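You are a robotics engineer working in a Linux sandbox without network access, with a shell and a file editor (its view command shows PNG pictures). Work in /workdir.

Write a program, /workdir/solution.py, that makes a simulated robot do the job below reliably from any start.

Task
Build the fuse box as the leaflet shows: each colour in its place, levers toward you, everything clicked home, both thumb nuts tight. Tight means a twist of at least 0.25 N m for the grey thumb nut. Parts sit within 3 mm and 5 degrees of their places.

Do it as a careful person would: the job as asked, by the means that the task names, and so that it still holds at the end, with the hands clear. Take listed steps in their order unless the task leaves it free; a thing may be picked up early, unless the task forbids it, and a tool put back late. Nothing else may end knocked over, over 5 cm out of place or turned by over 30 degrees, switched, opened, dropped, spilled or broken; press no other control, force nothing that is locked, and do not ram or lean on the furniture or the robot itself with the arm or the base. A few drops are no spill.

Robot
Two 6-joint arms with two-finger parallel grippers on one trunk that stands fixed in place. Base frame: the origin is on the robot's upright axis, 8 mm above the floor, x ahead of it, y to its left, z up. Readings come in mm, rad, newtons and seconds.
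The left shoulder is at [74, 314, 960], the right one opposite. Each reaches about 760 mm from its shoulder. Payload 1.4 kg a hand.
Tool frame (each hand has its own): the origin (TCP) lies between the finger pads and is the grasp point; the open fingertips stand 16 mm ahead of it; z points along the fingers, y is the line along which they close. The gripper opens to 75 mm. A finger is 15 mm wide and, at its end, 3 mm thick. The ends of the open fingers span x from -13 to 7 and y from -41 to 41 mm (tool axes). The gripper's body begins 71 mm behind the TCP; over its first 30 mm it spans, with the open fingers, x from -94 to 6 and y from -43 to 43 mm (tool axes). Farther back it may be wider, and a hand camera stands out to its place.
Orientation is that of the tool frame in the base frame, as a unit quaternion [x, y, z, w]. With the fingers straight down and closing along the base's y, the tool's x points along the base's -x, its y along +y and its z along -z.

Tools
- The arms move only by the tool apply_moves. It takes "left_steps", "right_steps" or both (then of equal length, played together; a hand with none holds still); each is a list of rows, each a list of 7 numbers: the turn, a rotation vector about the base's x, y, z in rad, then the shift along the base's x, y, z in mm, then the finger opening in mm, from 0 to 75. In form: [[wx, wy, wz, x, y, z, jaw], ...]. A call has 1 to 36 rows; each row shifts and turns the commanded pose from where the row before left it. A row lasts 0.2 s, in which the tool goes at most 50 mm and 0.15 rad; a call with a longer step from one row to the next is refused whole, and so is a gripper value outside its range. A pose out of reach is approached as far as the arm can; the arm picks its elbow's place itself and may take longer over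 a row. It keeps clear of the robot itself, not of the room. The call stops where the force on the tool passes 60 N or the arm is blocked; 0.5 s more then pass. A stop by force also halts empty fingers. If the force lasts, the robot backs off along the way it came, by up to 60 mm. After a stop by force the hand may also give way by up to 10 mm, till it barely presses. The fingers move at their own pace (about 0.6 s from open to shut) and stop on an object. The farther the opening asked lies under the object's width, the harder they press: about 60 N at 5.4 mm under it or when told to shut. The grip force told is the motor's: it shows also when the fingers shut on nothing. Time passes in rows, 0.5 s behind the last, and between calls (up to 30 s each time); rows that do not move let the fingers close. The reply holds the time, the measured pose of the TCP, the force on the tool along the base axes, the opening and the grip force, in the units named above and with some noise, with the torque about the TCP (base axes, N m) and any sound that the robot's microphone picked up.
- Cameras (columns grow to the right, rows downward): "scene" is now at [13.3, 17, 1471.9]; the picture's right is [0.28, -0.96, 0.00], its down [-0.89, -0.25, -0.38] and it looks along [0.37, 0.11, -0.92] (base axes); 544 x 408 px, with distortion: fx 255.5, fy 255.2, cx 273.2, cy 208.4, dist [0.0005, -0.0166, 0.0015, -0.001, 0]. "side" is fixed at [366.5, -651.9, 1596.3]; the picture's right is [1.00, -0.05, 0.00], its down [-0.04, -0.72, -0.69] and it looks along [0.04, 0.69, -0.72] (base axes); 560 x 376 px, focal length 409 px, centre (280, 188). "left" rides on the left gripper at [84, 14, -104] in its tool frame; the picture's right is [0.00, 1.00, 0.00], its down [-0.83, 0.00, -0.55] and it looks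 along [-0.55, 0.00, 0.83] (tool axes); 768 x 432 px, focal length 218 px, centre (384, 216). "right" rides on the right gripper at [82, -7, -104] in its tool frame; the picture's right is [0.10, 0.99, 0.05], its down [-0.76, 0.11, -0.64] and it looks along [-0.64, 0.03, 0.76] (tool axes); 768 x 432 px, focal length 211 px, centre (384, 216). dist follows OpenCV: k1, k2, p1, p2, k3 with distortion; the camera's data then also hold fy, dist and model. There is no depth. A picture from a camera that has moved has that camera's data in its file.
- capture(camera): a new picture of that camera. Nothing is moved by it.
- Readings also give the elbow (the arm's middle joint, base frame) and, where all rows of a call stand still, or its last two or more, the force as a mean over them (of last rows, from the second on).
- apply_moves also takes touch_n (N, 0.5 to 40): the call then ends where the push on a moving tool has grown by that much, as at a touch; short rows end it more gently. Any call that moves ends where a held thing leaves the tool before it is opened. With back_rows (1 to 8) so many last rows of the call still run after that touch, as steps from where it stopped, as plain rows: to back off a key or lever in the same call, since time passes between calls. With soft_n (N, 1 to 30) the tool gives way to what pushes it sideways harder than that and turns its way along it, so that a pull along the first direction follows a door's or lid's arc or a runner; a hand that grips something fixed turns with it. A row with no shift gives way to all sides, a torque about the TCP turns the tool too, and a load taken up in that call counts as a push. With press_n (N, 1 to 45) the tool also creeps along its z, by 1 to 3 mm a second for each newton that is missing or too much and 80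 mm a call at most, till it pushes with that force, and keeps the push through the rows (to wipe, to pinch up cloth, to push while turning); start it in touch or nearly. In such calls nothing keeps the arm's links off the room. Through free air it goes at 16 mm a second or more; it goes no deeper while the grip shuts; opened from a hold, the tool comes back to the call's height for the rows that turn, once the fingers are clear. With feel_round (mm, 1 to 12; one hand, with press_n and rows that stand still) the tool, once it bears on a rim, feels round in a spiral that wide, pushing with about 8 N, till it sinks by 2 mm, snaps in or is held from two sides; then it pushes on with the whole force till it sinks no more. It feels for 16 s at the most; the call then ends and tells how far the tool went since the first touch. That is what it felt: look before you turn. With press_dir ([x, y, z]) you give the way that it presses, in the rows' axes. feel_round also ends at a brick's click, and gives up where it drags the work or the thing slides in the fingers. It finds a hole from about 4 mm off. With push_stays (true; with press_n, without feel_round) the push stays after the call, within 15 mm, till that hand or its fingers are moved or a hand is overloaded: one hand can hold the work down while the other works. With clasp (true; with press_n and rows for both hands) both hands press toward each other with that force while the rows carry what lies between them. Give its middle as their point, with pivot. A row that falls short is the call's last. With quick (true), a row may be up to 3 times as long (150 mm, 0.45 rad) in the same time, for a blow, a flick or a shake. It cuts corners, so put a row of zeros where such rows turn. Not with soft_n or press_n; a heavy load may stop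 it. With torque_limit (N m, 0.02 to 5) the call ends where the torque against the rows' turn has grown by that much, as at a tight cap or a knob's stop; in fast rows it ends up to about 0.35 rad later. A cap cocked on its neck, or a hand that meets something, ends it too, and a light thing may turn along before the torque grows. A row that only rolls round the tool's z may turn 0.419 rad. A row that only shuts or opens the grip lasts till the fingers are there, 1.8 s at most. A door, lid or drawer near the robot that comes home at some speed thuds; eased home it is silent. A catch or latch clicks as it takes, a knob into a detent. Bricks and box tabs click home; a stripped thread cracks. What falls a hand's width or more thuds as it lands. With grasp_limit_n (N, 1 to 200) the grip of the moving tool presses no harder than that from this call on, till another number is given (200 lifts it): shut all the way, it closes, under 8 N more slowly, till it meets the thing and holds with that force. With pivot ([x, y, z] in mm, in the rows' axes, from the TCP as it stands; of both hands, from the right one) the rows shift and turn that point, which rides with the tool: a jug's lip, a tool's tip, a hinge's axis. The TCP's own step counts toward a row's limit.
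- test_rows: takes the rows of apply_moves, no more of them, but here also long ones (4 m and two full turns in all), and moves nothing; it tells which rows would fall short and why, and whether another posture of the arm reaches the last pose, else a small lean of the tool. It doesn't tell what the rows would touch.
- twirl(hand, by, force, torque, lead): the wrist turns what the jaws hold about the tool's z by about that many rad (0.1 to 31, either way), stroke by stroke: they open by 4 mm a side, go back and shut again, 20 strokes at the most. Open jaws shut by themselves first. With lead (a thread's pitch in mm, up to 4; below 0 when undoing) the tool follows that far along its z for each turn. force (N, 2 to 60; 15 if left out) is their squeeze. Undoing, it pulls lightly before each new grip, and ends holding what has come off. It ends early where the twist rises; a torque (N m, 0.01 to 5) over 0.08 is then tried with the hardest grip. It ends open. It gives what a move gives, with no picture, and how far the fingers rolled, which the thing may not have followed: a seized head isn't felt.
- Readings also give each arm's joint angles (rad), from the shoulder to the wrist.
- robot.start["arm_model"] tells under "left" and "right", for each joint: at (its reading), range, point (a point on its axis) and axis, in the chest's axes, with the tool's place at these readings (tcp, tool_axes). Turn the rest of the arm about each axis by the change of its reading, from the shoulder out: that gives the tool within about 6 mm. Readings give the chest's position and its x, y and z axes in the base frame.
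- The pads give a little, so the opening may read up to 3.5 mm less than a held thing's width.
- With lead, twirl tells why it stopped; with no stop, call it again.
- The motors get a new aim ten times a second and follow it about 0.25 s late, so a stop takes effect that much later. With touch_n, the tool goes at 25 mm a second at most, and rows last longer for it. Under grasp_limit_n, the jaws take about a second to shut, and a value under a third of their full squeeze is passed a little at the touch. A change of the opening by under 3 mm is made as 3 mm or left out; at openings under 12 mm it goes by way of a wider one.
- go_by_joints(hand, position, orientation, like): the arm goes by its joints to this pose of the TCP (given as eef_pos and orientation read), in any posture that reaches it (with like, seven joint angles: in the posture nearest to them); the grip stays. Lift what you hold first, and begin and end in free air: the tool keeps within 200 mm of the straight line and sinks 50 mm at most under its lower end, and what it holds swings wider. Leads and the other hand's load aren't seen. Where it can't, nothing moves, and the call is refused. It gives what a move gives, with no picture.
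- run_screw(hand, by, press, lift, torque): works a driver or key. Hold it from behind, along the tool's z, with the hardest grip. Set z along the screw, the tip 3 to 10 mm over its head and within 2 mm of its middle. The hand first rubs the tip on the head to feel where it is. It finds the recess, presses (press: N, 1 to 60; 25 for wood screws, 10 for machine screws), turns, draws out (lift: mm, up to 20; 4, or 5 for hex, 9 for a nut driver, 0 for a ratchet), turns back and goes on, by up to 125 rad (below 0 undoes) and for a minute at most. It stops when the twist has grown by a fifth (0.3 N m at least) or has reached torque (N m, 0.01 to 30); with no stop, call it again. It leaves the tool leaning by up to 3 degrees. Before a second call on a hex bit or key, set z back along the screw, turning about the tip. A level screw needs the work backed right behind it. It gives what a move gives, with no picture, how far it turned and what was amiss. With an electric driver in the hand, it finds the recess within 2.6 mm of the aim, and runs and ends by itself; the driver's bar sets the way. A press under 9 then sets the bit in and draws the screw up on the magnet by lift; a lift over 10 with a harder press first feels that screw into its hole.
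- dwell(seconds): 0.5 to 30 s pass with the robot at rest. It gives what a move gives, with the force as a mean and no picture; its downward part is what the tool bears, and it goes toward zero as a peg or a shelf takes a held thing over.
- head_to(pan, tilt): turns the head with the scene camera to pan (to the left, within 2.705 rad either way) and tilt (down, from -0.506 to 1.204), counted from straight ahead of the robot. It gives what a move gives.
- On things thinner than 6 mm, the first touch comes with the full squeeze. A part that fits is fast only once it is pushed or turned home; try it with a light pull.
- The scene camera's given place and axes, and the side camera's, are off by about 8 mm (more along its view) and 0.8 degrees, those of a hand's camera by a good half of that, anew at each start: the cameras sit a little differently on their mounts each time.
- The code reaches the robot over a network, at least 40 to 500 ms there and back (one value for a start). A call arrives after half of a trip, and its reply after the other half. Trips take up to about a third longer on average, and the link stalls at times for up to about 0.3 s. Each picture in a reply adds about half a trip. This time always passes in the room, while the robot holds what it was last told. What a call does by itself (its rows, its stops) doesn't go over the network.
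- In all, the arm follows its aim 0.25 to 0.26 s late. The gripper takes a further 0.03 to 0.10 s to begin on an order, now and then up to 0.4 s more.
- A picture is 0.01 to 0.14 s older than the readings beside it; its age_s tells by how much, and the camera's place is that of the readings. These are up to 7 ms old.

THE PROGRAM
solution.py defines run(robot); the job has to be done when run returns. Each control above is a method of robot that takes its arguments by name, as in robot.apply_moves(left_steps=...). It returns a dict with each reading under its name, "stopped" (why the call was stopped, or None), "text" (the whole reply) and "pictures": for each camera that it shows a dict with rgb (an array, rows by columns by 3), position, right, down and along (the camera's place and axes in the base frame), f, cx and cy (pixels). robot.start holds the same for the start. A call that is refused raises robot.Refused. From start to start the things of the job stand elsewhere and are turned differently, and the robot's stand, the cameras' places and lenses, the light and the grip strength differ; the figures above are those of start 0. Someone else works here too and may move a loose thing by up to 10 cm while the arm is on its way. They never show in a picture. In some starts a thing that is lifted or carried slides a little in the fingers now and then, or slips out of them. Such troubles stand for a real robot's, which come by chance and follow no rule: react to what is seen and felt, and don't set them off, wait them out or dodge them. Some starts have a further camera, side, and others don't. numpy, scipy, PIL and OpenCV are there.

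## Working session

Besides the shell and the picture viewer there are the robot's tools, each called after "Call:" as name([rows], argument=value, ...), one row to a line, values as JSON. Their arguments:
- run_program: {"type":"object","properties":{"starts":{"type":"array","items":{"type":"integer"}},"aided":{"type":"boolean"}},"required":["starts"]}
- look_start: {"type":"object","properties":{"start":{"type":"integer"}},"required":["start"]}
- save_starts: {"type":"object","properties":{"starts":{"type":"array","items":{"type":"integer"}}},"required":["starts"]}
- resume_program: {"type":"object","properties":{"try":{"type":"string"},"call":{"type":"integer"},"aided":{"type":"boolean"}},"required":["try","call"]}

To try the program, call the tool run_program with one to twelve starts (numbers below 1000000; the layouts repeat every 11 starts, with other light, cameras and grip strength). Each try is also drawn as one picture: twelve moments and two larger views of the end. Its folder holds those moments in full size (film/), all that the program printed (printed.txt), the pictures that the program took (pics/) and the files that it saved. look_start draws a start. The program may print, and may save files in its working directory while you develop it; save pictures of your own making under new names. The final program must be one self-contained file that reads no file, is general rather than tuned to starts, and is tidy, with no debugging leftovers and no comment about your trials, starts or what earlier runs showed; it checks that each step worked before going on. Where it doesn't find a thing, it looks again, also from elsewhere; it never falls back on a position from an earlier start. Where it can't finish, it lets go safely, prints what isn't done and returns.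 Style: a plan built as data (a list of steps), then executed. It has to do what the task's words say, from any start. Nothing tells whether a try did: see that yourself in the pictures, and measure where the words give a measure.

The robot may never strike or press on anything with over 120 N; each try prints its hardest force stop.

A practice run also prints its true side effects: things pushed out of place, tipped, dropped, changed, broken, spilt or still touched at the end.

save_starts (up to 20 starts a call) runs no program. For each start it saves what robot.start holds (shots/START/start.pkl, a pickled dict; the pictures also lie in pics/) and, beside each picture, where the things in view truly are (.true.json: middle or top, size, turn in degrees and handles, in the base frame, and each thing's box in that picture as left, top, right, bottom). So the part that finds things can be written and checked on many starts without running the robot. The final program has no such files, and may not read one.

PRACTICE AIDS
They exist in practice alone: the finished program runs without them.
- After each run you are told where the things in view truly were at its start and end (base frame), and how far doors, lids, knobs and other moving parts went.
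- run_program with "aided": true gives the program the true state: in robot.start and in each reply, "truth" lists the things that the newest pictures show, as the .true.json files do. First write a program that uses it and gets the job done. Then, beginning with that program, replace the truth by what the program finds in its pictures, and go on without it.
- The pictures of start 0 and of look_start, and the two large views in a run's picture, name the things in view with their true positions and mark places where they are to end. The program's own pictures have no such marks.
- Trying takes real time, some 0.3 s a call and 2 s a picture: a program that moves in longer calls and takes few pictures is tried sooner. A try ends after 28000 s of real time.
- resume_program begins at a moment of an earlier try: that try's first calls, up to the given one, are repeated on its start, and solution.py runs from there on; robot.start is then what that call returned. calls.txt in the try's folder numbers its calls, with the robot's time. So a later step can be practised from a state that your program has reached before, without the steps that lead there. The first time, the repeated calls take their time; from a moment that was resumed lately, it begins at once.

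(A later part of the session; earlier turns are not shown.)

View /workdir/v/a.png

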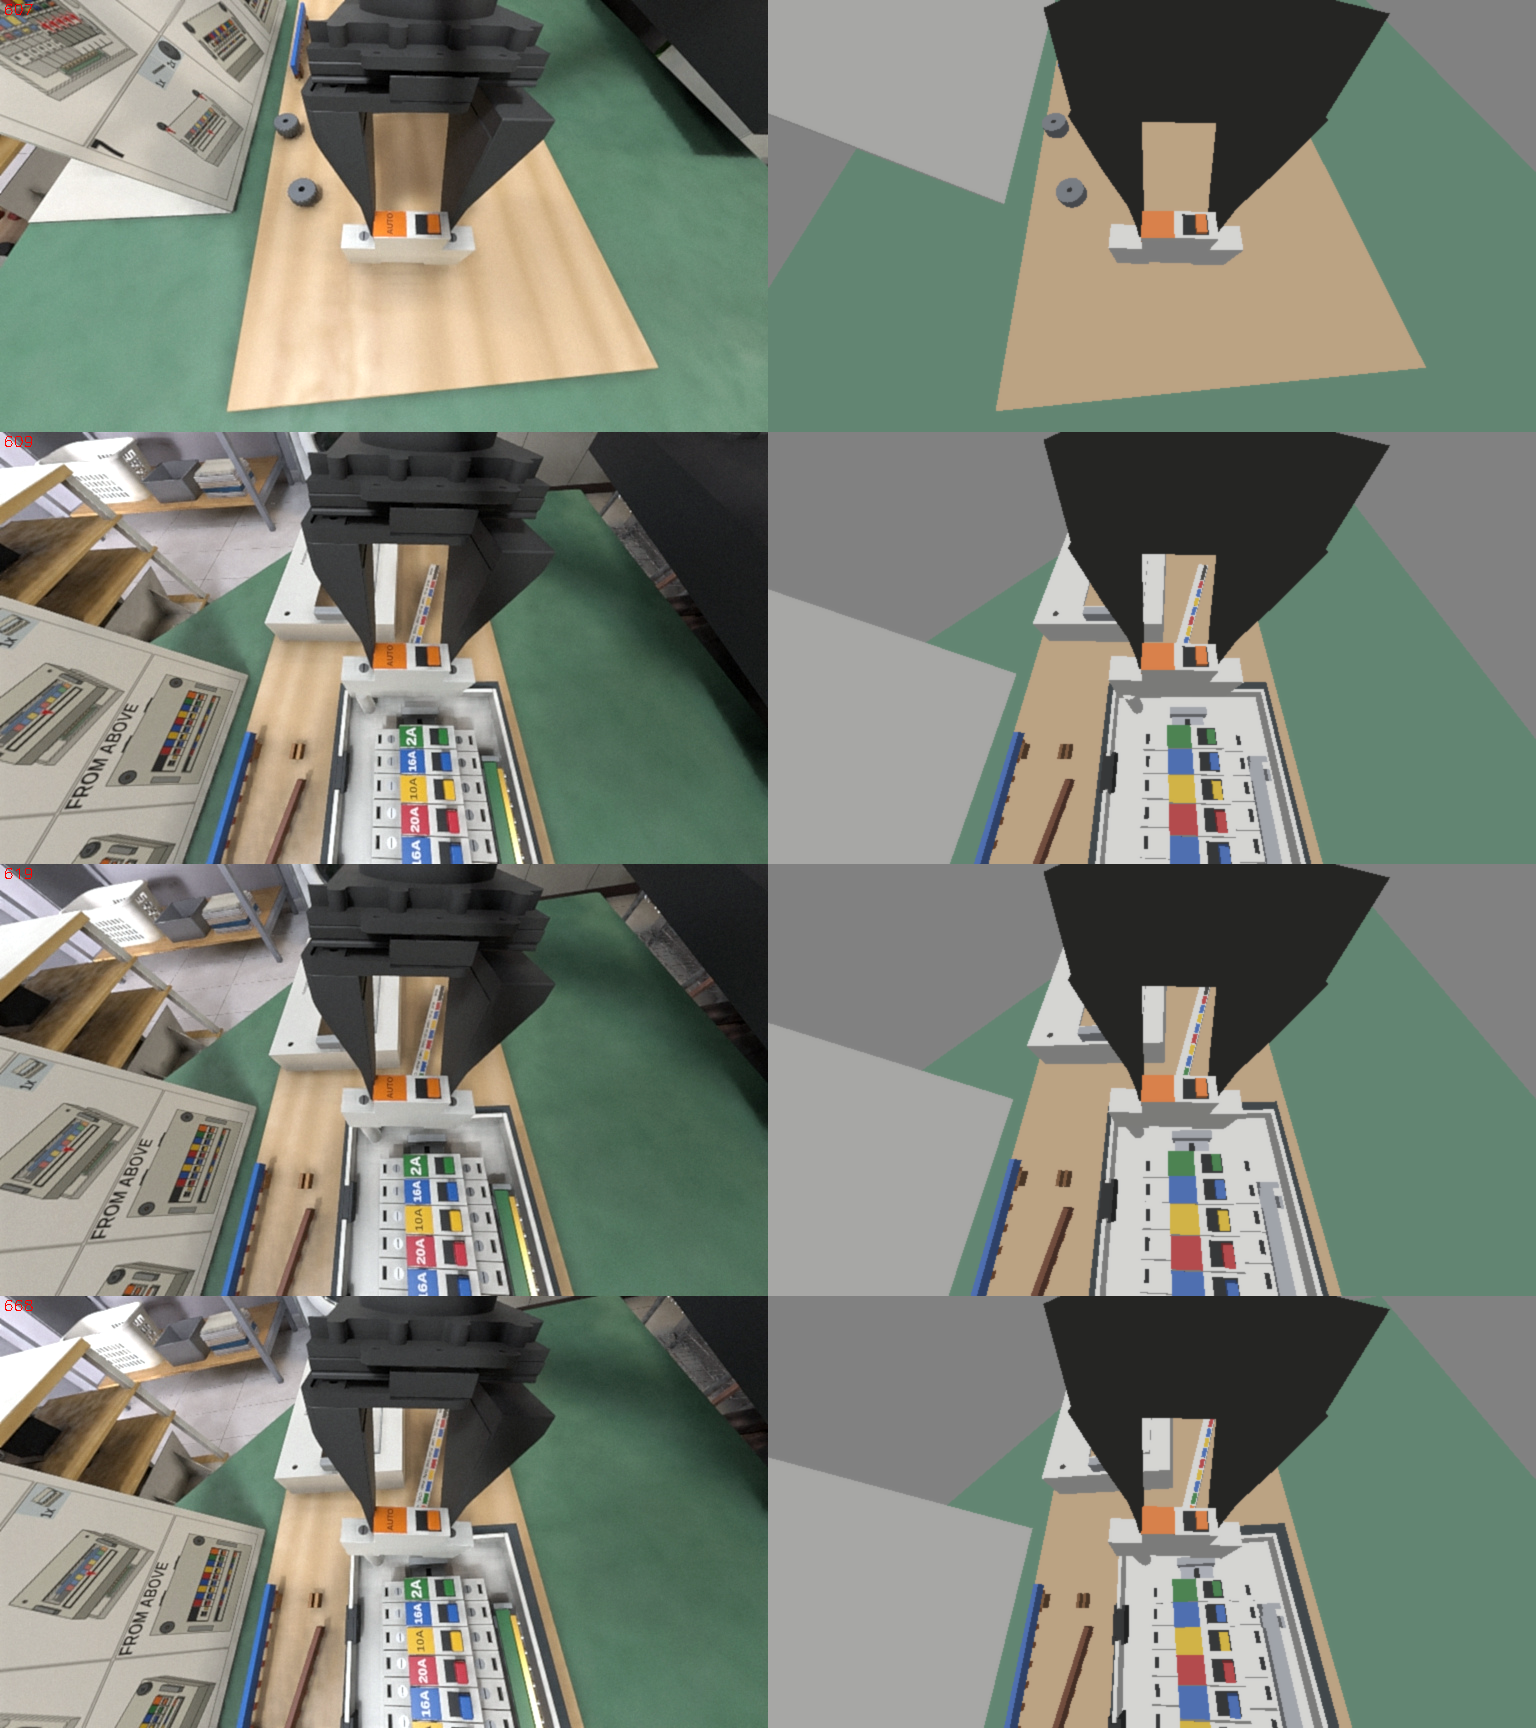

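```bash
cd /workdir && ./q "
F=ck(14,8,607); W=F.world; h=F.hands[0]; part=W.held_by(h); step=[s for s in PLAN if s.kind=='orange'][0]; print(step)
T=F.seat(step)@shift(4,0,22)@inv(part.rel); hi=F.clear_above(h,T,W.relief()); print(fmt(T),fmt(hi)); print(h.reach(hi), h.reach(T)); A=F.aim_for(h,hi); print(fmt(A)); h.aim=A; print(fmt(F.aimed_pose(h)))
print(np.degrees(h.arm.errors).round(2), fmt(h.rel))
L=loadlog(14,8); D={e['n']:e for e in L}
F=ck(14,8,607); h=F.hands[0]; print(fmt(h.aim), fmt(reading_pose(D[606]['r'],'left')))
print(fmt(reading_pose(D[608]['r'],'left'))); print(np.array(D[608]['kw']['left_steps']).round(2)); print(D[608]['r']['text'])
" | cut -c1-330
```

```text
Step(kind='orange', place=(87.0, 0, 6.2), entry=22, aside=4, release=0.0, push=(0, 3, 64))
[464.9, 132.2, 845.7] [-111.4, -125.6, -14.4] [464.9, 132.2, 901.7] [-111.4, -125.6, -14.4]
(array([-0.56 ,  1.053,  0.609,  1.621,  1.351,  0.797]), np.float64(-12.837732958597947)) (array([-0.56 ,  1.045,  0.846,  1.391,  1.351,  0.797]), np.float64(14.685205293866886))
[483.0, 114.1, 900.0] [-110.4, -136.4, -18.9]
[482.4, 121.5, 895.8] [-114.5, -130.5, -16.4]
[ 0.78 -0.54  0.32  0.78  0.74  5.39  0.    0.06  0.14  0.4  -0.07  0.  ] [-0.5, -0.8, 0.0] [0.1, -0.2, -0.2]
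[498.7, 552.2, 830.6] [-112.5, -125.3, -19.9] [495.2, 552.1, 831.9] [-112.3, -125.4, -19.2]
[481.0, 112.7, 903.3] [-110.5, -136.8, -17.9]
[[  0.    -0.    -0.    -0.2   -0.07  20.6    0.  ]
 [  0.    -0.     0.    -0.23  -0.08  20.59   0.  ]
 [  0.    -0.     0.    -0.25  -0.09  20.57   0.  ]
 [  0.    -0.    -0.    -0.28  -0.1   20.54   0.  ]
 [ -0.     0.     0.    -0.32  -0.12  20.51   0.  ]
 [ -0.01  -0.03   0.01  17.47 -33.86  -0.28   0.  ]
 [ -0.01  -0.03   0.01  14.78 -35.4   -0.44   0.  ]
 [ -0.01  -0.03   0.01  11.97 -36.71  -0.59   0.  ]
 [ -0.01  -0.02   0.01   9.04 -37.79  -0.73   0.  ]
 [ -0.02  -0.02   0.01   6.03 -38.63  -0.87   0.  ]
 [ -0.02  -0.02   0.01   2.94 -39.23  -0.99   0.  ]
 [ -0.02  -0.02   0.01  -0.2  -39.57  -1.11   0.  ]
 [ -0.02  -0.02   0.01  -3.37 -39.66  -1.21   0.  ]
 [ -0.02  -0.02   0.01  -6.56 -39.49  -1.31   0.  ]
 [ -0.02  -0.01   0.01  -9.72 -39.05  -1.39   0.  ]
 [ -0.02  -0.01   0.01 -12.86 -38.36  -1.46   0.  ]
 [ -0.02  -0.01   0.01 -15.94 -37.4   -1.52   0.  ]
 [  0.03   0.05   0.    -9.48   5.94  -5.7    0.  ]
 [  0.03   0.05   0.    -9.48   5.94  -5.7    0.  ]
 [  0.04   0.06  -0.    -8.99   5.63 -10.19   0.  ]
 [  0.     0.     0.     0.     0.     0.     0.  ]]
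clock: 1135.1
left_eef_pos: [481.0, 112.7, 903.3]
left_orientation: [0.625, 0.774, 0.101, -0.028]
left_wrist_force: [-0.1, -0.9, -0.7]
left_ft_torque: [0.01, -0.01, 0.01]
left_gripper_width: 43.0
left_grasp_force: 53.7
left_joint angles: [0.56, 1.016, 0.0, 0.663, 1.496, 1.78, -0.794]
left_elbow: [267.0, 169.6, 1098.9]
right_eef_pos: [239.2, -518.6, 967.5]
right_orientation: [0.447, 0.894, 0.02, 0.014]
right_wrist_force: [-0.4, 0.1, -1.2]
right_ft_torque: [-0.01, 0.0, 0.01]
right_gripper_width: 20.2
right_grasp_force: 0.1
right_joint angles: [-0.915, 0.201, 0.0, 1.653, 1.281, 1.522, 0.012]
right_elbow: [103.9, -358.1, 1219.1]
left joints allow a turn about the tool's z of: [1.222, -0.175]
chest position: [-0.1, -0.1, 960.0]
chest axes: [[1.0, 0.0, 0.0], [0.0, 1.0, 0.0], [0.0, 0.0, 1.0]]
head pan, tilt: [0.283, 1.0]
```

```bash
cd /workdir && ./q "
L=loadlog(14,8); tcalls(L,146,199,'earth')
print(fmt([e for e in L if e['n']==160 or e['n']==161 or e['n']==162 if 'things' in e][0]['things'][1][1]))
" | cut -c1-420
```

```text
 | [0,0,0]F[0,0,0] w14.7 | [0,0,0]F[3,1,-1] w26.2 | [-20,-44,8]F[4,1,0]
149 capr est[221.2,-78.8,188.8][-90.7,-6.9,114.9] 78/0.16 true[406.0,-6.0,944.0] y-158 t66 b0.49 | [-114,-449,-28]F[-2,1,0] | [-10,217,-140]F[-1,0,1]
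152 capl est[0.7,-59.8,46.8][0.1,0.1,0.2] 389/0.05 true[399.0,215.0,802.0] y97 t91 b0.50 | [-2,0,-2]F[1,0,0] | [0,0,-5]F[1,0,0] | [38,609,-102]F[0,0,1]
156 capr est[0.1,-62.3,38.4][-0.0,0.1,0.2] 119/0.13 true[397.0,216.0,794.0] y98 t90 b0.44
157 capl est[-0.2,-61.8,38.4][0.0,0.2,0.2] 393/0.06 true[397.0,216.0,794.0] y98 t90 b0.48 | [0,0,-1]F[0,-1,0] | [0,-1,-1]F[-3,1,-1]
160 capr est[-0.5,-62.2,35.9][-0.1,0.3,-0.0] 120/0.09 true[397.0,216.0,792.0] y97 t90 b0.43
161 capl est[-0.4,-61.9,36.1][-0.1,0.2,-0.2] 395/0.06 true[397.0,216.0,792.0] y97 t90 b0.48 | [0,0,-4]F[-3,1,0] | [0,0,-4]F[-1,0,1] | [0,0,-4]F[0,0,5] | [0,0,-3]F[1,0,14]
166 capr est[-0.6,-63.5,26.6][-0.3,0.4,-0.3] 108/0.05 true[396.0,216.0,783.0] y97 t90 b0.42
167 capl est[-0.8,-62.9,27.4][-0.2,0.4,-0.2] 379/0.05 true[396.0,216.0,783.0] y97 t90 b0.49 | [-1,-2,-4]F[2,-1,18] | [-1,-3,-4]F[0,0,24] | [-2,-2,-4]F[-1,1,28] | [-2,0,-3]F[-1,1,29] | [-2,-1,-3]F[0,1,34] | [-2,-1,-3]F[-1,0,41] | [-2,-2,-3]F[-1,0,47] | [12,12,24]F[1,-2,13] | [0,0,7]F[2,-2,0] | [0,0,0]F[-2,1,0] w23.2 | [0,0,27]F[1,0,-1]
179 capl b0.46 | [-37,-609,102]F[-1,0,-2] | [0,0,0]F[-1,0,-1] w0.0 | [0,0,3]F[4,-1,-1]
183 capl b0.51 | [-1,-1,-6]F[1,0,-1] | [0,-1,-1]F[-2,1,1] | [0,0,-11]F[-1,1,2]
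187 capl b0.51 | [0,0,-4]F[-4,1,5] | [0,0,-4]F[-2,0,11] | [-3,-2,-4]F[-1,-1,18] | [-3,-4,-4]F[-2,0,24] | [-3,-3,-4]F[1,-1,29] | [-2,-3,-4]F[1,0,30] | [-1,-1,-3]F[1,-1,35] | [-2,-3,-3]F[2,-1,41] | [-1,-2,-3]F[2,-1,50] | [14,18,25]F[0,-3,11] | [0,0,25]F[3,0,-1]
199 capl b0.51
[450.2, 228.3, 755.7] [-0.2, 0.2, -83.0]
```

```bash
cd /workdir && cut -c1-150 runs/014_start2/trace.txt | awk '!s[substr($0,index($0," "))]++' | head -40; ls runs/014_start2 | tr '\n' ' '; ./q "
import glob
f=sorted(glob.glob(rundir(14,2)+'/ck*'))
F=load_state(open(f[3],'rb').read()); print(f[3]); W=F.world
for h in F.hands: print(h.side, fmt(h.pose), h.arm.q.round(2), F.room_between(h,h.pose[None]))
h=F.hands[1]; T=facing(h.side,[240,-520,970]); a=h.arm.q; b=joints(h.side,T)[0]
print(F.room_between(h,np.array(swing(h.side,a,b,10,4))).round())
" | cut -c1-420
```

```text
missing ['earth bar'] scale 1.020
[42] grommet pick c7.7 r at[0,0,8] yy z[0.0,0.0,-1.0] sl0 lean4
[53] grommet lay c0.0 [310.0,0.0]
[61] grommet pick c1.0 l at[0,0,8] yy z[0.0,0.0,-1.0] sl0 lean0
[75] grommet fit c0.0
[98] !! grommet: there is no free way for the right hand
[98] grommet pick c1.6 l at[0,0,13] yy z[-0.3,0.0,-1.0] sl0 lean17
[98] grommet pick c3.4 l at[0,0,13] yy z[0.3,0.0,-1.0] sl0 lean17
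[98] grommet pick c3.7 l at[0,0,8] yy z[0.0,0.0,-1.0] sl0 lean2
[98] grommet pick c5.5 l at[0,0,3] yy z[-0.3,0.0,1.0] sl0 lean17
[98] grommet pick c5.5 l at[0,0,3] yy z[0.3,0.0,1.0] sl0 lean17
[98] grommet pick c6.4 l at[-16,0,8] yy z[0.3,0.0,-1.0] sl0 lean13
## failed grommet 98
[98] grommet pick c2.1 l at[0,0,13] yy z[0.3,0.0,-1.0] sl0 lean17
[98] grommet pick c2.1 l at[0,0,13] yy z[-0.3,0.0,-1.0] sl0 lean17
[98] grommet pick c4.8 l at[0,0,16] yy z[0.0,0.0,-1.0] sl0 lean2
[98] grommet pick c6.0 l at[0,0,3] yy z[-0.3,0.0,1.0] sl0 lean17
[98] grommet pick c6.0 l at[0,0,3] yy z[0.3,0.0,1.0] sl0 lean17
[98] grommet pick c6.7 l at[0,0,8] yy z[-0.3,0.0,-1.0] sl0 lean17
[98] grommet pick c6.7 l at[0,0,8] yy z[0.3,0.0,-1.0] sl0 lean17
[98] grommet pick c8.1 l at[0,0,8] yy z[0.3,0.0,-1.0] sl0 lean13
[98] grommet pick c8.1 l at[0,0,8] yy z[-0.3,0.0,-1.0] sl0 lean13
[98] !! earth bar: there is no free way for the right hand
## failed earth bar 98
[98] switch pick c17.8 l at[14,0,54] yy z[-1.0,0.0,0.3] sl0 lean14
[98] !! switch: there is no free way for the right hand
[98] switch pick c20.3 l at[14,-33,22] yz z[-1.0,-0.3,0.0] sl0 lean15
[98] switch pick c21.9 l at[14,0,54] yy z[-1.0,0.0,0.3] sl0 lean14
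[98] switch pick c23.0 l at[0,43,22] yz z[-1.0,-0.3,0.0] sl0 lean15
[98] switch pick c24.4 l at[14,-33,22] yz z[-1.0,-0.3,0.0] sl0 lean15
[98] switch pick c25.1 l at[18,33,22] yz z[-1.0,-0.3,0.0] sl0 lean15
[98] switch pick c25.2 l at[18,0,54] yy z[-1.0,0.0,0.3] sl0 lean14
[98] switch pick c27.2 l at[10,43,22] yz z[-1.0,-0.3,0.0] sl0 lean15
[98] switch pick c28.1 l at[18,-33,22] yz z[-1.0,-0.3,0.0] sl0 lean15
[98] switch pick c29.1 l at[14,0,54] yy z[-1.0,0.0,0.3] sl0 lean14
## failed switch 98
[98] red pick c1.2 l at[0,0,54] yy z[0.0,0.0,-1.0] sl0 lean0
[98] !! red: there is no free way for the right hand
[98] red pick c1.4 l at[0,0,54] yy z[0.0,0.0,-1.0] sl0 lean0
[98] red pick c1.7 l at[0,0,53] yx z[0.0,-0.0,-1.0] sl0 lean0
calls.txt ck0041_pick.bin ck0041_survey.bin ck0052_lay.bin ck0060_pick.bin ck0074_fit.bin ck0097_pick.bin ck0113_lay.bin ck0119_pick.bin ck0133_fit.bin film film.png log00.pkl log01.pkl pics printed.txt solution.py trace.txt /workdir/runs/014_start2/ck0060_pick.bin
left [238.2, 523.4, 974.4] [-78.2, 161.7, 0.6] [0.88 0.23 1.6  1.26 1.57 0.06] [307.38]
right [312.3, -0.4, 783.3] [165.2, -69.9, 0.7] [ 0.96  0.7   1.71  0.72  1.52 -1.38] [307.38]
[326. 332. 340. 347. 354. 362. 369. 377. 385. 393. 401. 409. 416. 423. 431. 438. 445. 453. 460. 467. 473. 479. 486. 492. 498. 503. 508. 513. 518. 523. 527.
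 531. 534. 538. 541. 544. 547. 551. 554. 557. 560. 562. 565. 568. 570. 573. 575. 578. 580. 582. 584. 586. 588. 590. 592. 593. 595. 596. 598. 599. 600. 601.
 602. 603. 604. 605. 606. 606. 607. 607. 607. 608. 608. 608. 608. 608.]
```

```bash
cd /workdir && grep -n -A1 -E "^\[(11[0-9]|1[2-9][0-9]|2[0-9][0-9])\]" runs/014_start2/trace.txt | cut -c1-150 | head -12; ./q "
F=ck(14,2,97); W=F.world
for h in F.hands: print(h.side, fmt(h.pose), h.arm.q.round(2), F.room_between(h,h.pose[None]))
h=F.hands[1]; T=facing(h.side,[240,-520,970]); a=h.arm.q; b=joints(h.side,T)[0]
print(F.room_between(h,np.array(swing(h.side,a,b,10,4))).round()[:12])
L=loadlog(14,2); tcalls(L,130,175,'cover')
" | cut -c1-320
```

```text
305:[114] cover lay c0.0 [330.0,-220.0]
306:[120] cover pick c5.6 l at[117,5,52] yx z[0.0,0.3,-1.0] sl0 lean15
307:[134] cover fit c0.0
308:[238] !! cover: the cover does not go into its place
309-## failed cover 238
left [521.8, 221.6, 803.7] [110.5, 141.6, -0.3] [-0.26  1.01  1.03  1.05  1.58  1.15] [39.908]
right [421.2, 139.3, 819.6] [-137.9, 64.0, -41.5] [ 1.06  1.02  1.17  0.47  2.01 -1.31] [39.908]
[35. 29. 24. 19. 15. 11.  8.  6.  5.  5.  5.  7.]
 | [0,0,0]F[0,1,1] w11.4 | [0,0,3]F[-2,3,-1] | [0,0,4]F[1,-1,-3]
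133 capl est[333.5,-219.8,23.9][1.7,-0.1,179.1] 1003/0.36 true[332.0,-221.0,769.0] y103 t1 b0.00 | [198,165,74]F[6,-4,-1]
135 capl est[2.6,-0.9,100.2][-0.9,-0.2,-0.6] 988/0.48 true[466.0,152.0,848.0] y-77 t1 b0.58 | [1,3,2]F[5,-3,-1] | [1,0,0]F[-4,2,-3] | [0,0,-31]F[1,-1,-1]
139 capl est[1.4,0.7,73.5][0.5,-0.4,0.3] 950/0.50 true[467.0,154.0,821.0] y-76 t2 b0.58
140 capl est[1.4,0.7,73.6][0.5,-0.4,0.3] 950/0.50 true[467.0,154.0,821.0] y-76 t2 b0.57 | [0,0,-4]F[5,-4,1] | [0,0,-4]F[-2,1,3] | [0,0,-4]F[4,-4,8]
144 capl est[2.4,4.7,67.8][1.5,-0.8,0.2] 943/0.51 true[471.0,153.0,816.0] y-76 t3 b0.46 | [0,0,7]F[1,-1,0]
146 capl est[1.5,3.7,69.2][1.3,-0.6,0.1] 953/0.50 true[470.0,154.0,817.0] y-76 t2 b0.43
147 capl est[1.5,3.7,69.0][1.3,-0.6,0.1] 948/0.50 true[470.0,154.0,817.0] y-76 t2 b0.44
148 capl est[1.6,3.8,68.9][1.3,-0.6,0.2] 947/0.50 true[470.0,154.0,817.0] y-76 t2 b0.45 | [0,0,-4]F[3,-2,5] | [0,0,-4]F[2,-2,8]
151 capl est[2.0,4.8,67.6][1.6,-0.7,0.2] 941/0.51 true[471.0,154.0,816.0] y-76 t3 b0.44 | [0,0,8]F[-6,3,-2]
153 capl est[0.4,2.8,70.6][1.1,-0.4,0.1] 951/0.50 true[469.0,155.0,818.0] y-76 t2 b0.47
154 capl est[0.4,2.9,70.5][1.1,-0.4,0.1] 949/0.50 true[469.0,155.0,818.0] y-76 t2 b0.48 | [-2,-1,-1]F[1,-2,1] | [-1,0,0]F[1,-1,0]
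157 capl est[1.3,0.3,71.3][-0.4,-0.1,0.1] 945/0.52 true[467.0,154.0,819.0] y-76 t1 b0.55 | [0,0,-4]F[6,-4,7]
159 capl est[1.3,0.4,71.3][-1.1,-0.2,0.1] 969/0.45 true[468.0,154.0,818.0] y-76 t2 b0.53 | [0,0,3]F[2,-2,0]
161 capl est[0.1,-0.6,71.8][-0.4,0.1,0.0] 938/0.53 true[466.0,155.0,819.0] y-76 t2 b0.60
162 capl est[0.2,-0.6,71.7][-0.4,0.1,0.1] 941/0.53 true[466.0,155.0,819.0] y-76 t2 b0.59 | [0,1,0]F[5,-4,-1] | [2,1,2]F[0,-1,-3] | [0,0,0]F[-4,1,-2] | [0,0,0]F[-4,2,-2] | [1,0,0]F[4,-4,-3] | [1,0,0]F[-6,3,-3] | [0,0,-1]F[-3,2,-1]
170 capl est[-1.1,-1.1,71.5][-0.5,-0.2,-0.1] 940/0.14 true[466.0,156.0,814.0] y-77 t3 b0.48 | [0,0,-4]F[-1,0,-1] | [0,0,-4]F[4,-3,0] | [0,0,-4]F[-5,3,2] | [0,0,-4]F[-4,2,5] | [0,0,-4]F[0,-1,8]
```

```bash
cd /workdir && ./q "
L=loadlog(14,2); tcalls(L,175,200,'cover')
show(L,[140,162,170,176],win=(84,0,684,300),s=1.2)
" | cut -c1-250
```

```text
 | [0,0,-4]F[0,-1,8]
176 capl est[-0.6,-0.1,55.7][-0.5,-1.0,-0.3] 935/0.47 true[466.0,156.0,803.0] y-77 t1 b0.33 | [0,0,21]F[-4,1,-2]
178 capl est[-0.8,0.1,68.0][-0.3,-0.7,-0.3] 951/0.51 true[466.0,156.0,815.0] y-77 t1 b0.56
179 capl est[-0.9,0.2,67.7][-0.2,-0.6,-0.3] 952/0.51 true[466.0,156.0,815.0] y-77 t1 b0.56
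180 capl est[-0.9,0.2,67.7][-0.2,-0.6,-0.3] 950/0.51 true[466.0,156.0,815.0] y-77 t1 b0.56 | [0,0,-4]F[3,-2,-1] | [0,0,-4]F[5,-4,-2] | [0,0,-4]F[6,-4,1] | [0,0,-4]F[5,-3,4] | [0,0,-4]F[0,0,7]
186 capl est[-0.5,-0.1,55.1][-0.4,-0.8,-0.2] 932/0.49 true[466.0,156.0,803.0] y-77 t1 b0.34 | [0,0,21]F[-4,1,-3]
188 capl est[-0.8,0.1,68.7][-0.4,-0.6,-0.2] 946/0.51 true[466.0,156.0,816.0] y-77 t1 b0.47
189 capl est[-0.8,0.1,68.6][-0.4,-0.6,-0.2] 948/0.51 true[466.0,156.0,816.0] y-77 t1 b0.56
190 capl est[-0.8,0.1,68.6][-0.4,-0.5,-0.2] 946/0.51 true[466.0,156.0,816.0] y-77 t1 b0.54 | [0,0,-4]F[2,-2,-1] | [0,0,-4]F[3,-3,-1] | [0,0,-4]F[-6,3,-2] | [0,0,-4]F[6,-4,2] | [0,0,-4]F[6,-4,6]
196 capl est[-0.7,-0.1,54.9][-0.5,-0.8,-0.3] 915/0.49 true[466.0,156.0,803.0] y-77 t1 b0.37 | [0,0,21]F[-1,-1,-4]
198 capl est[-0.8,0.1,68.4][-0.5,-0.6,-0.3] 948/0.50 true[466.0,156.0,816.0] y-77 t1 b0.55
199 capl est[-0.9,0.2,68.3][-0.5,-0.6,-0.3] 947/0.50 true[466.0,156.0,816.0] y-77 t1 b0.53
200 capl est[-0.9,0.2,68.2][-0.5,-0.5,-0.3] 946/0.51 true[466.0,156.0,816.0] y-77 t1 b0.54
```

View /workdir/v/a.png

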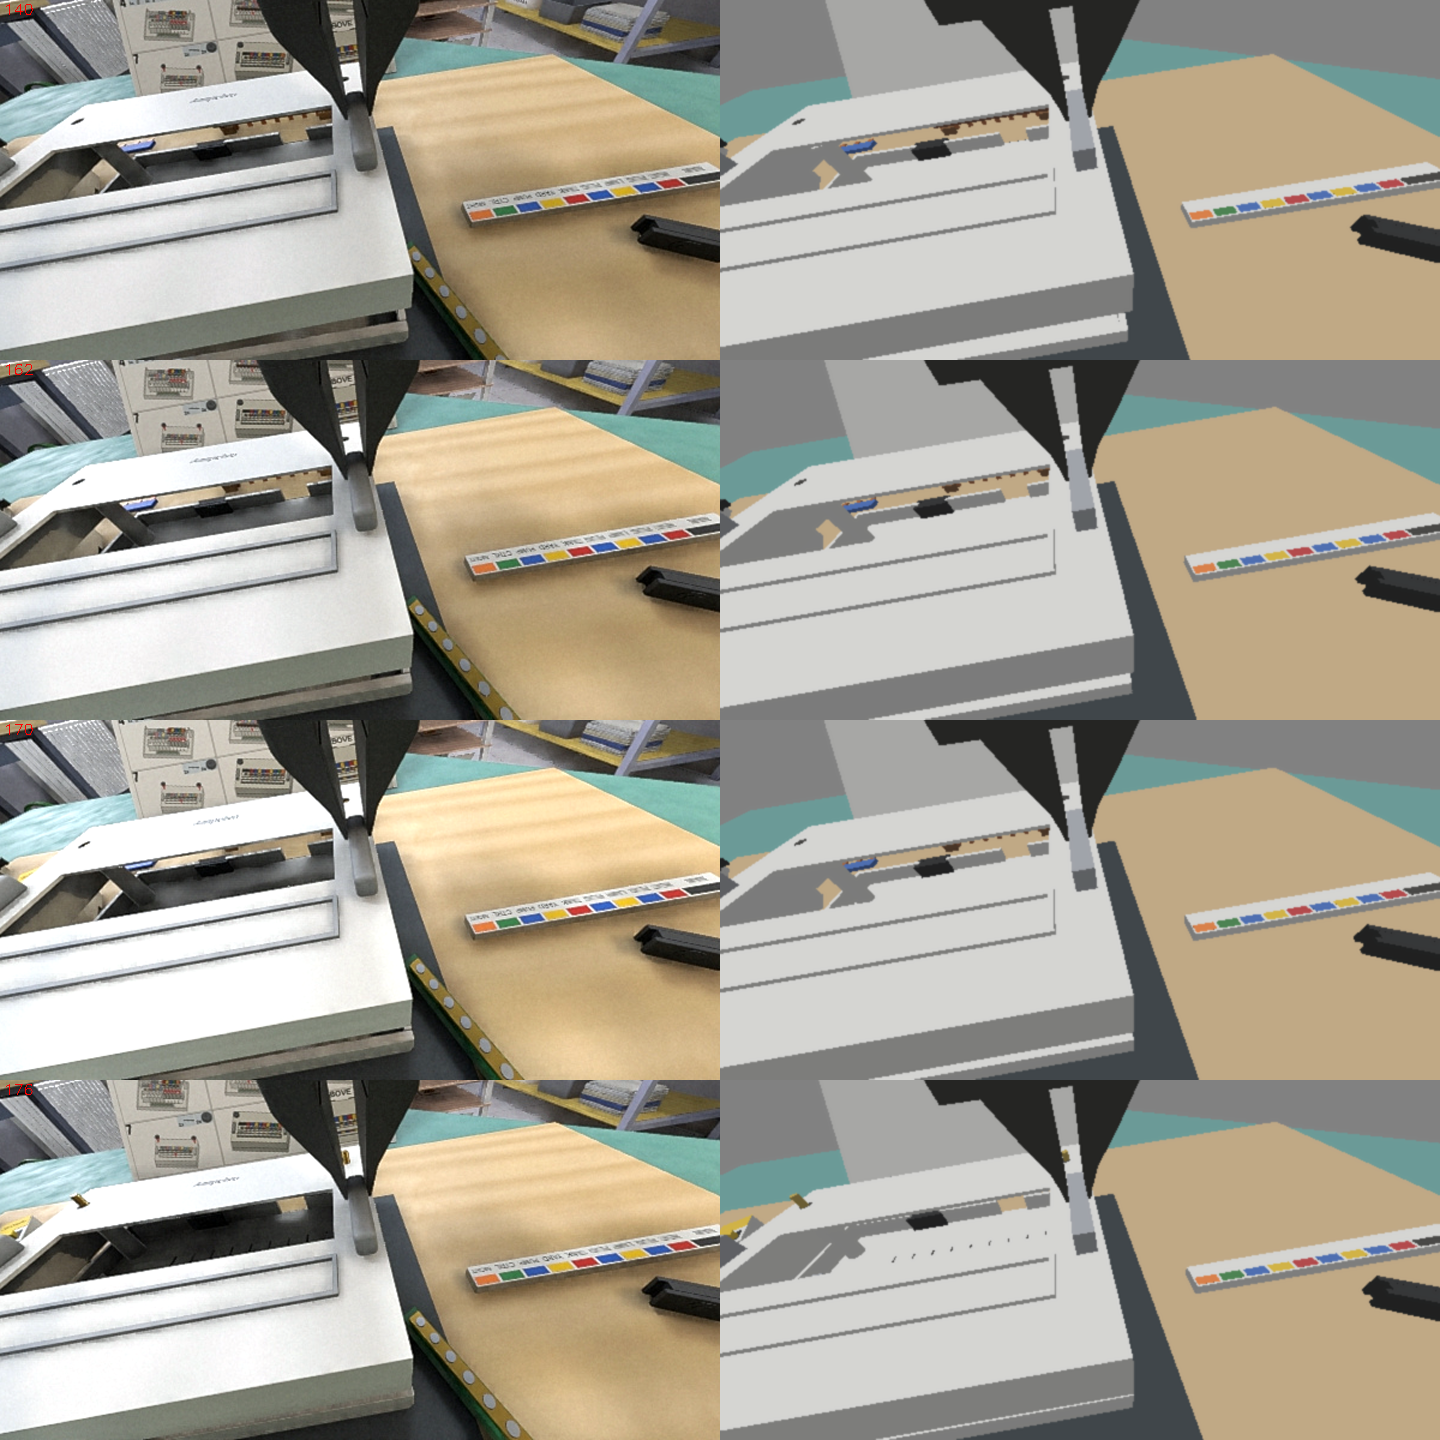

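```bash
cd /workdir && ./q "
L=loadlog(14,2); D={e['n']:e for e in L}
for n in (97,135,176,186,196):
    e=D[n]
    if 'things' not in e: continue
    print(n,fmt(e['things'][1][1]),[(t['name'][-7:],t['centre'],t['tilt'],t['foot_top_z']) for t in e['r']['truth'] if 'grommet' in t['name'] or 'cover' in t['name'] or 'base' in t['name']])
print([t for t in D[176]['r']['truth'] if 'cover' in t['name']])
print(set(t['name'] for e in L for t in e['r'].get('truth',[])))
tcalls(L,75,97,'grommet')
for run,st in ((11,4),(11,9),(12,4),(12,7)):
    L=loadlog(run,st)
    E=[e for e in L if 'things' in e and any(k=='cover' and n>100 and np.linalg.norm((inv(e['things'][1][1])@T)[:2,3])<8 and not h for k,T,n,u,h in e['things'])]
    for e in E[:1]+E[-1:]: print(run,st,e['n'],e['scale'],[fmt(inv(e['things'][1][1])@T) for k,T,*_ in e['things'] if k=='cover'])
" | cut -c1-520
```

```text
97 [454.6, 158.2, 751.5] [-0.1, 0.2, -76.0] [('grommet', [475.0, -156.0, 755.0], 0, [746.0, 763.0]), ('grommet', [535.0, 217.0, 763.0], 0, [754.0, 771.0]), ('x cover', [613.0, -104.0, 776.0], 0, [746.0, 806.0])]
135 [454.9, 158.1, 750.5] [-0.1, 0.2, -76.0] [('grommet', [475.0, -156.0, 755.0], 0, [746.0, 763.0]), ('grommet', [535.0, 217.0, 763.0], 0, [754.0, 771.0]), ('x cover', [466.0, 152.0, 848.0], 1, [816.0, 879.0])]
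176 [455.2, 157.8, 750.7] [-0.1, 0.2, -76.0] [('grommet', [475.0, -156.0, 755.0], 0, [746.0, 763.0]), ('grommet', [535.0, 217.0, 763.0], 0, [754.0, 771.0]), ('x cover', [466.0, 156.0, 803.0], 1, [772.0, 834.0])]
186 [455.3, 157.7, 750.9] [-0.0, 0.1, -76.0] [('grommet', [475.0, -156.0, 755.0], 0, [746.0, 763.0]), ('grommet', [535.0, 217.0, 763.0], 0, [754.0, 771.0]), ('x cover', [466.0, 156.0, 803.0], 1, [772.0, 834.0])]
196 [455.4, 157.7, 751.1] [-0.0, 0.1, -76.0] [('grommet', [475.0, -156.0, 755.0], 0, [746.0, 763.0]), ('grommet', [535.0, 217.0, 763.0], 0, [754.0, 771.0]), ('x cover', [466.0, 156.0, 803.0], 1, [772.0, 834.0])]
[{'name': 'fuse box cover', 'centre': [466.0, 156.0, 803.0], 'size': [253.0, 168.0, 60.0], 'yaw': -77.0, 'tilt': 1, 'foot_top_z': [772.0, 834.0]}]
{'fuse box cover', 'two amp breaker', 'residual current switch', 'brown comb busbar', 'blue comb busbar', 'cable grommet', 'sixteen amp breaker', 'green earth bar', 'ten amp breaker', 'night rate contactor', 'twenty amp breaker'}
 | [219,218,35]F[1,0,0]
76 capl est[-31.3,76.8,43.7][0.1,0.0,0.2] 65/0.41 true[533.0,204.0,795.0] y-77 t1 b0.58 | [2,13,-2]F[7,-2,0] | [3,1,2]F[-5,0,0] | [-1,0,-1]F[6,-1,0] | [0,0,-6]F[0,0,2] | [185,667,-148]F[-4,-5,1]
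82 capr est[-45.7,80.9,37.5][-0.1,-0.1,-0.2] 33/0.38 true[533.0,216.0,788.0] y-77 t0 b0.46
83 capl est[-44.5,80.2,38.2][-0.3,-0.1,-0.2] 64/0.38 true[533.0,216.0,788.0] y-77 t0 b0.53 | [1,0,-4]F[8,-2,-2] | [0,1,1]F[0,0,-1]
86 capr est[-44.4,82.2,32.2][0.2,-0.1,0.1] 24/0.55 true[535.0,216.0,781.0] y-77 t0 b0.45
87 capl est[-44.0,82.1,31.9][0.1,-0.1,0.1] 62/0.40 true[535.0,216.0,781.0] y-77 t0 b0.50 | [0,0,1]F[4,-1,0] | [0,0,-4]F[4,-2,0] | [0,0,-4]F[-2,1,0] | [0,0,-4]F[-1,0,2] | [0,0,-3]F[0,0,1]
93 capr est[-44.4,81.4,22.3][0.1,-0.4,0.1] 21/0.50 true[535.0,217.0,772.0] y-77 t0 b0.45
94 capl est[-44.3,81.6,22.3][-0.0,-0.2,0.4] 65/0.41 true[535.0,217.0,772.0] y-77 t0 b0.54 | [0,0,0]F[2,-1,0] w19.9 | [0,0,27]F[-1,1,-1]
97 capl b0.55
11 4 479 0.983936229316208 ['[-0.8, -0.2, 24.7] [-0.1, 0.9, 0.0]']
11 4 578 0.983936229316208 ['[-0.5, 0.6, 22.1] [0.1, -0.0, -0.4]']
11 9 366 0.9715084303818328 ['[0.3, -0.2, 24.2] [-0.1, -1.1, -0.2]']
11 9 528 0.9715084303818328 ['[-0.7, 0.4, 21.6] [0.3, -0.1, -0.1]']
```

```bash
cd /workdir && cat dev/tune.py; ./q "
for run,st in ((10,4),(11,4),(11,9),(12,4),(12,7),(13,2),(13,6),(13,8),(14,2),(14,8)):
    L=loadlog(run,st); print(run,st,len(L),sorted(set(re.sub(r'[-0-9.]+','#',extra_text(e['r']))[:90] for e in L)) if (re:=__import__('re')) else 0)
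" | cut -c1-700; cat runs/014_start8/printed.txt runs/013_start*/printed.txt | cut -c1-200 | head -20
```

```text
import re
def alllogs(runs):
    return [(d,loadlog(int(d.split('/')[-1][:3]),int(d.split('start')[-1]))) for r in runs for d in sorted(glob.glob(f'/workdir/runs/{r:03d}_start*'))]
def sightings(logs,kinds,dmax=230,sup=.15,most=90,cond=None):
    out=[]
    for d,L in logs:
        last={}
        for e in L:
            for i,(k,T,n,u,h) in enumerate(e.get('things',())):
                if k in kinds and n>25 and u>sup and np.linalg.norm(T[:3,3]-e['cam'][:3,3])<dmax and (cond is None or cond(e,T,h)):
                    M=inv(T)@e['cam']
                    if all(apart(M,N)[0]>25 for N in last.setdefault(i,[])): last[i].append(M); out.append((e,i))
    return [out[i] for i in np.random.default_rng(0).permutation(len(out))[:most]]
def tune(S,funcs,expr,lits,its=3,prior=.6,pm=.6,pd=.5):
    src=open('/workdir/src/c_models.py').read(); g=dict(globals()); lits=lits.split()
    for f in funcs.split():
        t=re.search(r'def '+f+r'\(.*?(?=\n\n\n|\Z)',src,re.S).group(0)
        for j,l in enumerate(lits): t=re.sub(r'(?<![\w.])'+re.escape(l)+r'(?![\w.])',f'P_{j}',t)
        t=re.sub(r"', P_(\d+)\)",lambda m:"', "+lits[int(m.group(1))]+')',t); exec(t,g)
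    P0=np.array([float(eval(l)) for l in lits]); P=P0.copy()
    def sh(P,k,s):
        g.update({f'P_{j}':p for j,p in enumerate(P)},k=k); return Shape(eval(expr,g),s)
    V=[(eview(e),eitems(e),i,e['things'][i][0],e['scale']) for e,i in S]; X=[np.zeros(6) for _ in V]
    D={k:np.array([sh(P0+.1*u,k,1).corners-sh(P0,k,1).corners for u in np.eye(len(P))])*10 for k in {v[3] for v in V}}
    for it in range(its):
        H=np.eye(len(P))/prior**2; b=-H@(P-P0); sup=[]
        for m,(v,items,i,k,s) in enumerate(V):
            T0=items[i][1]; shape=sh(P,k,s); T=T0@twist(X[m]); E=Edges(Drawing(v,[(shape,T)]+items[:i]+items[i+1:],v.window([(shape,T)],8)),0,3)
            if len(E.points)<15: continue
            C=np.diag(spread(pm,pd)**2); X[m],_,u=adjust([[E]],[T0],np.zeros(6),C); sup.append(u[0])
            miss,w,J=E.misses(T0@twist(X[m]),.8); Q=np.einsum('pnc,nc->np',(D[k][:,E.ends[:,0]]*(1-E.share)+D[k][:,E.ends[:,1]]*E.share)*s,J[:,:3]); w=w/1.2**2
            A=np.linalg.inv(J.T@(J*w[:,None])+np.linalg.inv(C)); B=Q.T@(J*w[:,None])
            H+=Q.T@(Q*w[:,None])-B@A@B.T; b+=Q.T@(w*miss)-B@A@(J.T@(w*miss)-np.linalg.solve(C,X[m]))
        P=P+np.linalg.solve(H,b); print('support',np.mean(sup).round(3),len(sup),end='; ')
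    print(); print('  '.join(f'{l}->{p:.2f}({d:.2f})' for l,p,d in zip(lits,P,np.sqrt(np.diag(np.linalg.inv(H))))))
def paints(S):
    out={}
    for e,i in S:
        v=eview(e); items=eitems(e); lo,hi=v.window([items[i]],4); d=Drawing(v,items,(lo,hi),fine=1); m=d.mask(i); rgb=v.rgb[lo[1]:hi[1],lo[0]:hi[0]]
        for f in np.unique(d.face[m]):
            a=cv2.erode((d.face==f).astype(np.uint8),np.ones((3,3)))>0; r=d.rise[f]
            if a.sum()>3 and (r>.85 or abs(r)<.25): out.setdefault((list(PAINTS)[d.paint[f]],'up' if r>.5 else 'side'),[]).append(np.median(rgb[a],axis=0))
    for k in sorted(out): print(k,len(out[k]),np.median(out[k],axis=0).round().astype(int).tolist(),np.percentile(np.mean(out[k],1),[15,85]).round().tolist(),'model',(np.array(PAINTS[k[0]])*(1 if k[1]=='up' else .58)).round().astype(int).tolist())
def rectify(S,x,y,z,step=.125,axis=2,n=8):
    """views laid onto a plane of the thing; axis 2: (x,y) at z; axis 1: (x,z) at y=z"""
    X,Y=np.meshgrid(np.arange(*x,step),np.arange(y[1],y[0],-step)); P=np.dstack({2:[X,Y,0*X+z],1:[X,0*X+z,Y],0:[0*X+z,X,Y]}[axis]); out=[]
    def q(s):
        c=apply(inv(s[0]['things'][s[1]][1]),s[0]['cam'][:3,3])-P.mean((0,1)); return -c[axis]*np.sign(z)/np.linalg.norm(c)**2.2
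    for e,i in sorted(S,key=q)[:n]:
        v=eview(e); im=sample(v.rgb,v.project(apply(e['things'][i][1],P*e['scale']))).clip(0,255).astype(np.uint8)
        for t in range(int(np.ceil(x[0]/10))*10,int(x[1]),10):
            u=int((t-x[0])/step); cv2.line(im,(u,0),(u,6),(255,0,0)); len(out) or cv2.putText(im,str(t),(u-8,18),0,.4,(255,0,0))
        out.append(im)
    return out
10 4 341 ['', 'heard: snap', 'stopped in row # (left hand): the force on the tool passed its limit at # N (the readings ', 'stopped in row # (right hand): the force on the tool passed its limit at # N (the readings']
11 4 579 ['', 'heard: snap']
11 9 529 ['', 'heard: snap']
12 4 101 ['']
12 7 101 ['']
13 2 625 ['', 'heard: snap']
13 6 620 ['', 'heard: snap']
13 8 379 ['']
14 2 238 ['']
14 8 669 ['', 'heard: snap']
failed earth bar 250
failed orange 669
calls 669 cpu 99
failed blue 625
calls 625 cpu 75
failed red 620
calls 620 cpu 84
failed earth bar 379
calls 379 cpu 63
```

```bash
cd /workdir && ./q "
for run,st in ((10,4),(11,4),(11,9),(12,4),(12,7),(13,2),(13,6),(13,8),(14,2),(14,8)):
    L=loadlog(run,st); seen={}; out=[]
    for e in L:
        for t in e['r'].get('truth',[]) if e['name'] in('capture','start') else []:
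            c=np.array(t['centre']); S=seen.setdefault(t['name'],[])
            if e['n']>45 and S and min(np.linalg.norm(c-s) for s in S)>8 and 'hands' in e and min(np.linalg.norm(T[:3,3]-c) for T,w in e['hands'].values())>60 and not any(h for *_,h in e['things']): out.append((e['n'],t['name'][:12],round(min(np.linalg.norm(c-s) for s in S))))
            S.append(c)
    print(run,st,'truth' in L[0]['r'],out[:8])
logs=alllogs([11,13,14]); S=sightings(logs,['cover'],330,.25,80); print(len(S))
tune(S,'cover_model','cover_model()','124 81.9 21.8 95.7 42.9 45.7 57 109.2 119.5 38.1 12.7 46.6 98.8 96 10.8 8 3.9'); paints(S)
" | cut -c1-700
```

```text
10 4 True [(106, 'green earth ', 11), (141, 'residual cur', 16)]
11 4 True []
11 9 True [(163, 'cable gromme', 35)]
12 4 False []
12 7 False []
13 2 True []
13 6 True [(293, 'twenty amp b', 8)]
13 8 True []
14 2 True [(119, 'fuse box cov', 11)]
14 8 True []
44
support 0.469 44; support 0.51 44; support 0.522 44; 
124->123.62(0.06)  81.9->81.74(0.05)  21.8->22.17(0.03)  95.7->96.38(0.07)  42.9->43.04(0.05)  45.7->45.57(0.06)  57->57.36(0.07)  109.2->108.71(0.06)  119.5->119.30(0.07)  38.1->37.39(0.07)  12.7->13.19(0.08)  46.6->45.11(0.04)  98.8->98.23(0.09)  96->96.22(0.10)  10.8->10.26(0.03)  8->8.51(0.03)  3.9->4.06(0.06)
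('grey', 'side') 97 [105, 106, 104] [91.0, 133.0] model [94, 96, 99]
('grey', 'up') 50 [177, 182, 188] [157.0, 206.0] model [162, 165, 171]
('ink', 'up') 23 [79, 76, 68] [62.0, 100.0] model [75, 74, 72]
('white', 'side') 282 [111, 102, 90] [37.0, 158.0] model [124, 124, 123]
('white', 'up') 204 [207, 209, 205] [148.0, 254.0] model [214, 214, 212]
```

```bash
cd /workdir && ./q "
logs=alllogs([11,14]); S=sightings(logs,['cover'],300,.25,80)
a=rectify(S,(-130,130),(-88,88),42.9,.35,n=4)
for im in a:
    for t in range(-80,81,10): cv2.line(im,(360,int((88-t)/.35)),(368,int((88-t)/.35)),(255,0,0)); cv2.putText(im,str(t),(370,int((88-t)/.35)+4),0,.35,(255,0,0))
sheet(a,2,'a')
"
```

```text
(no output)
```

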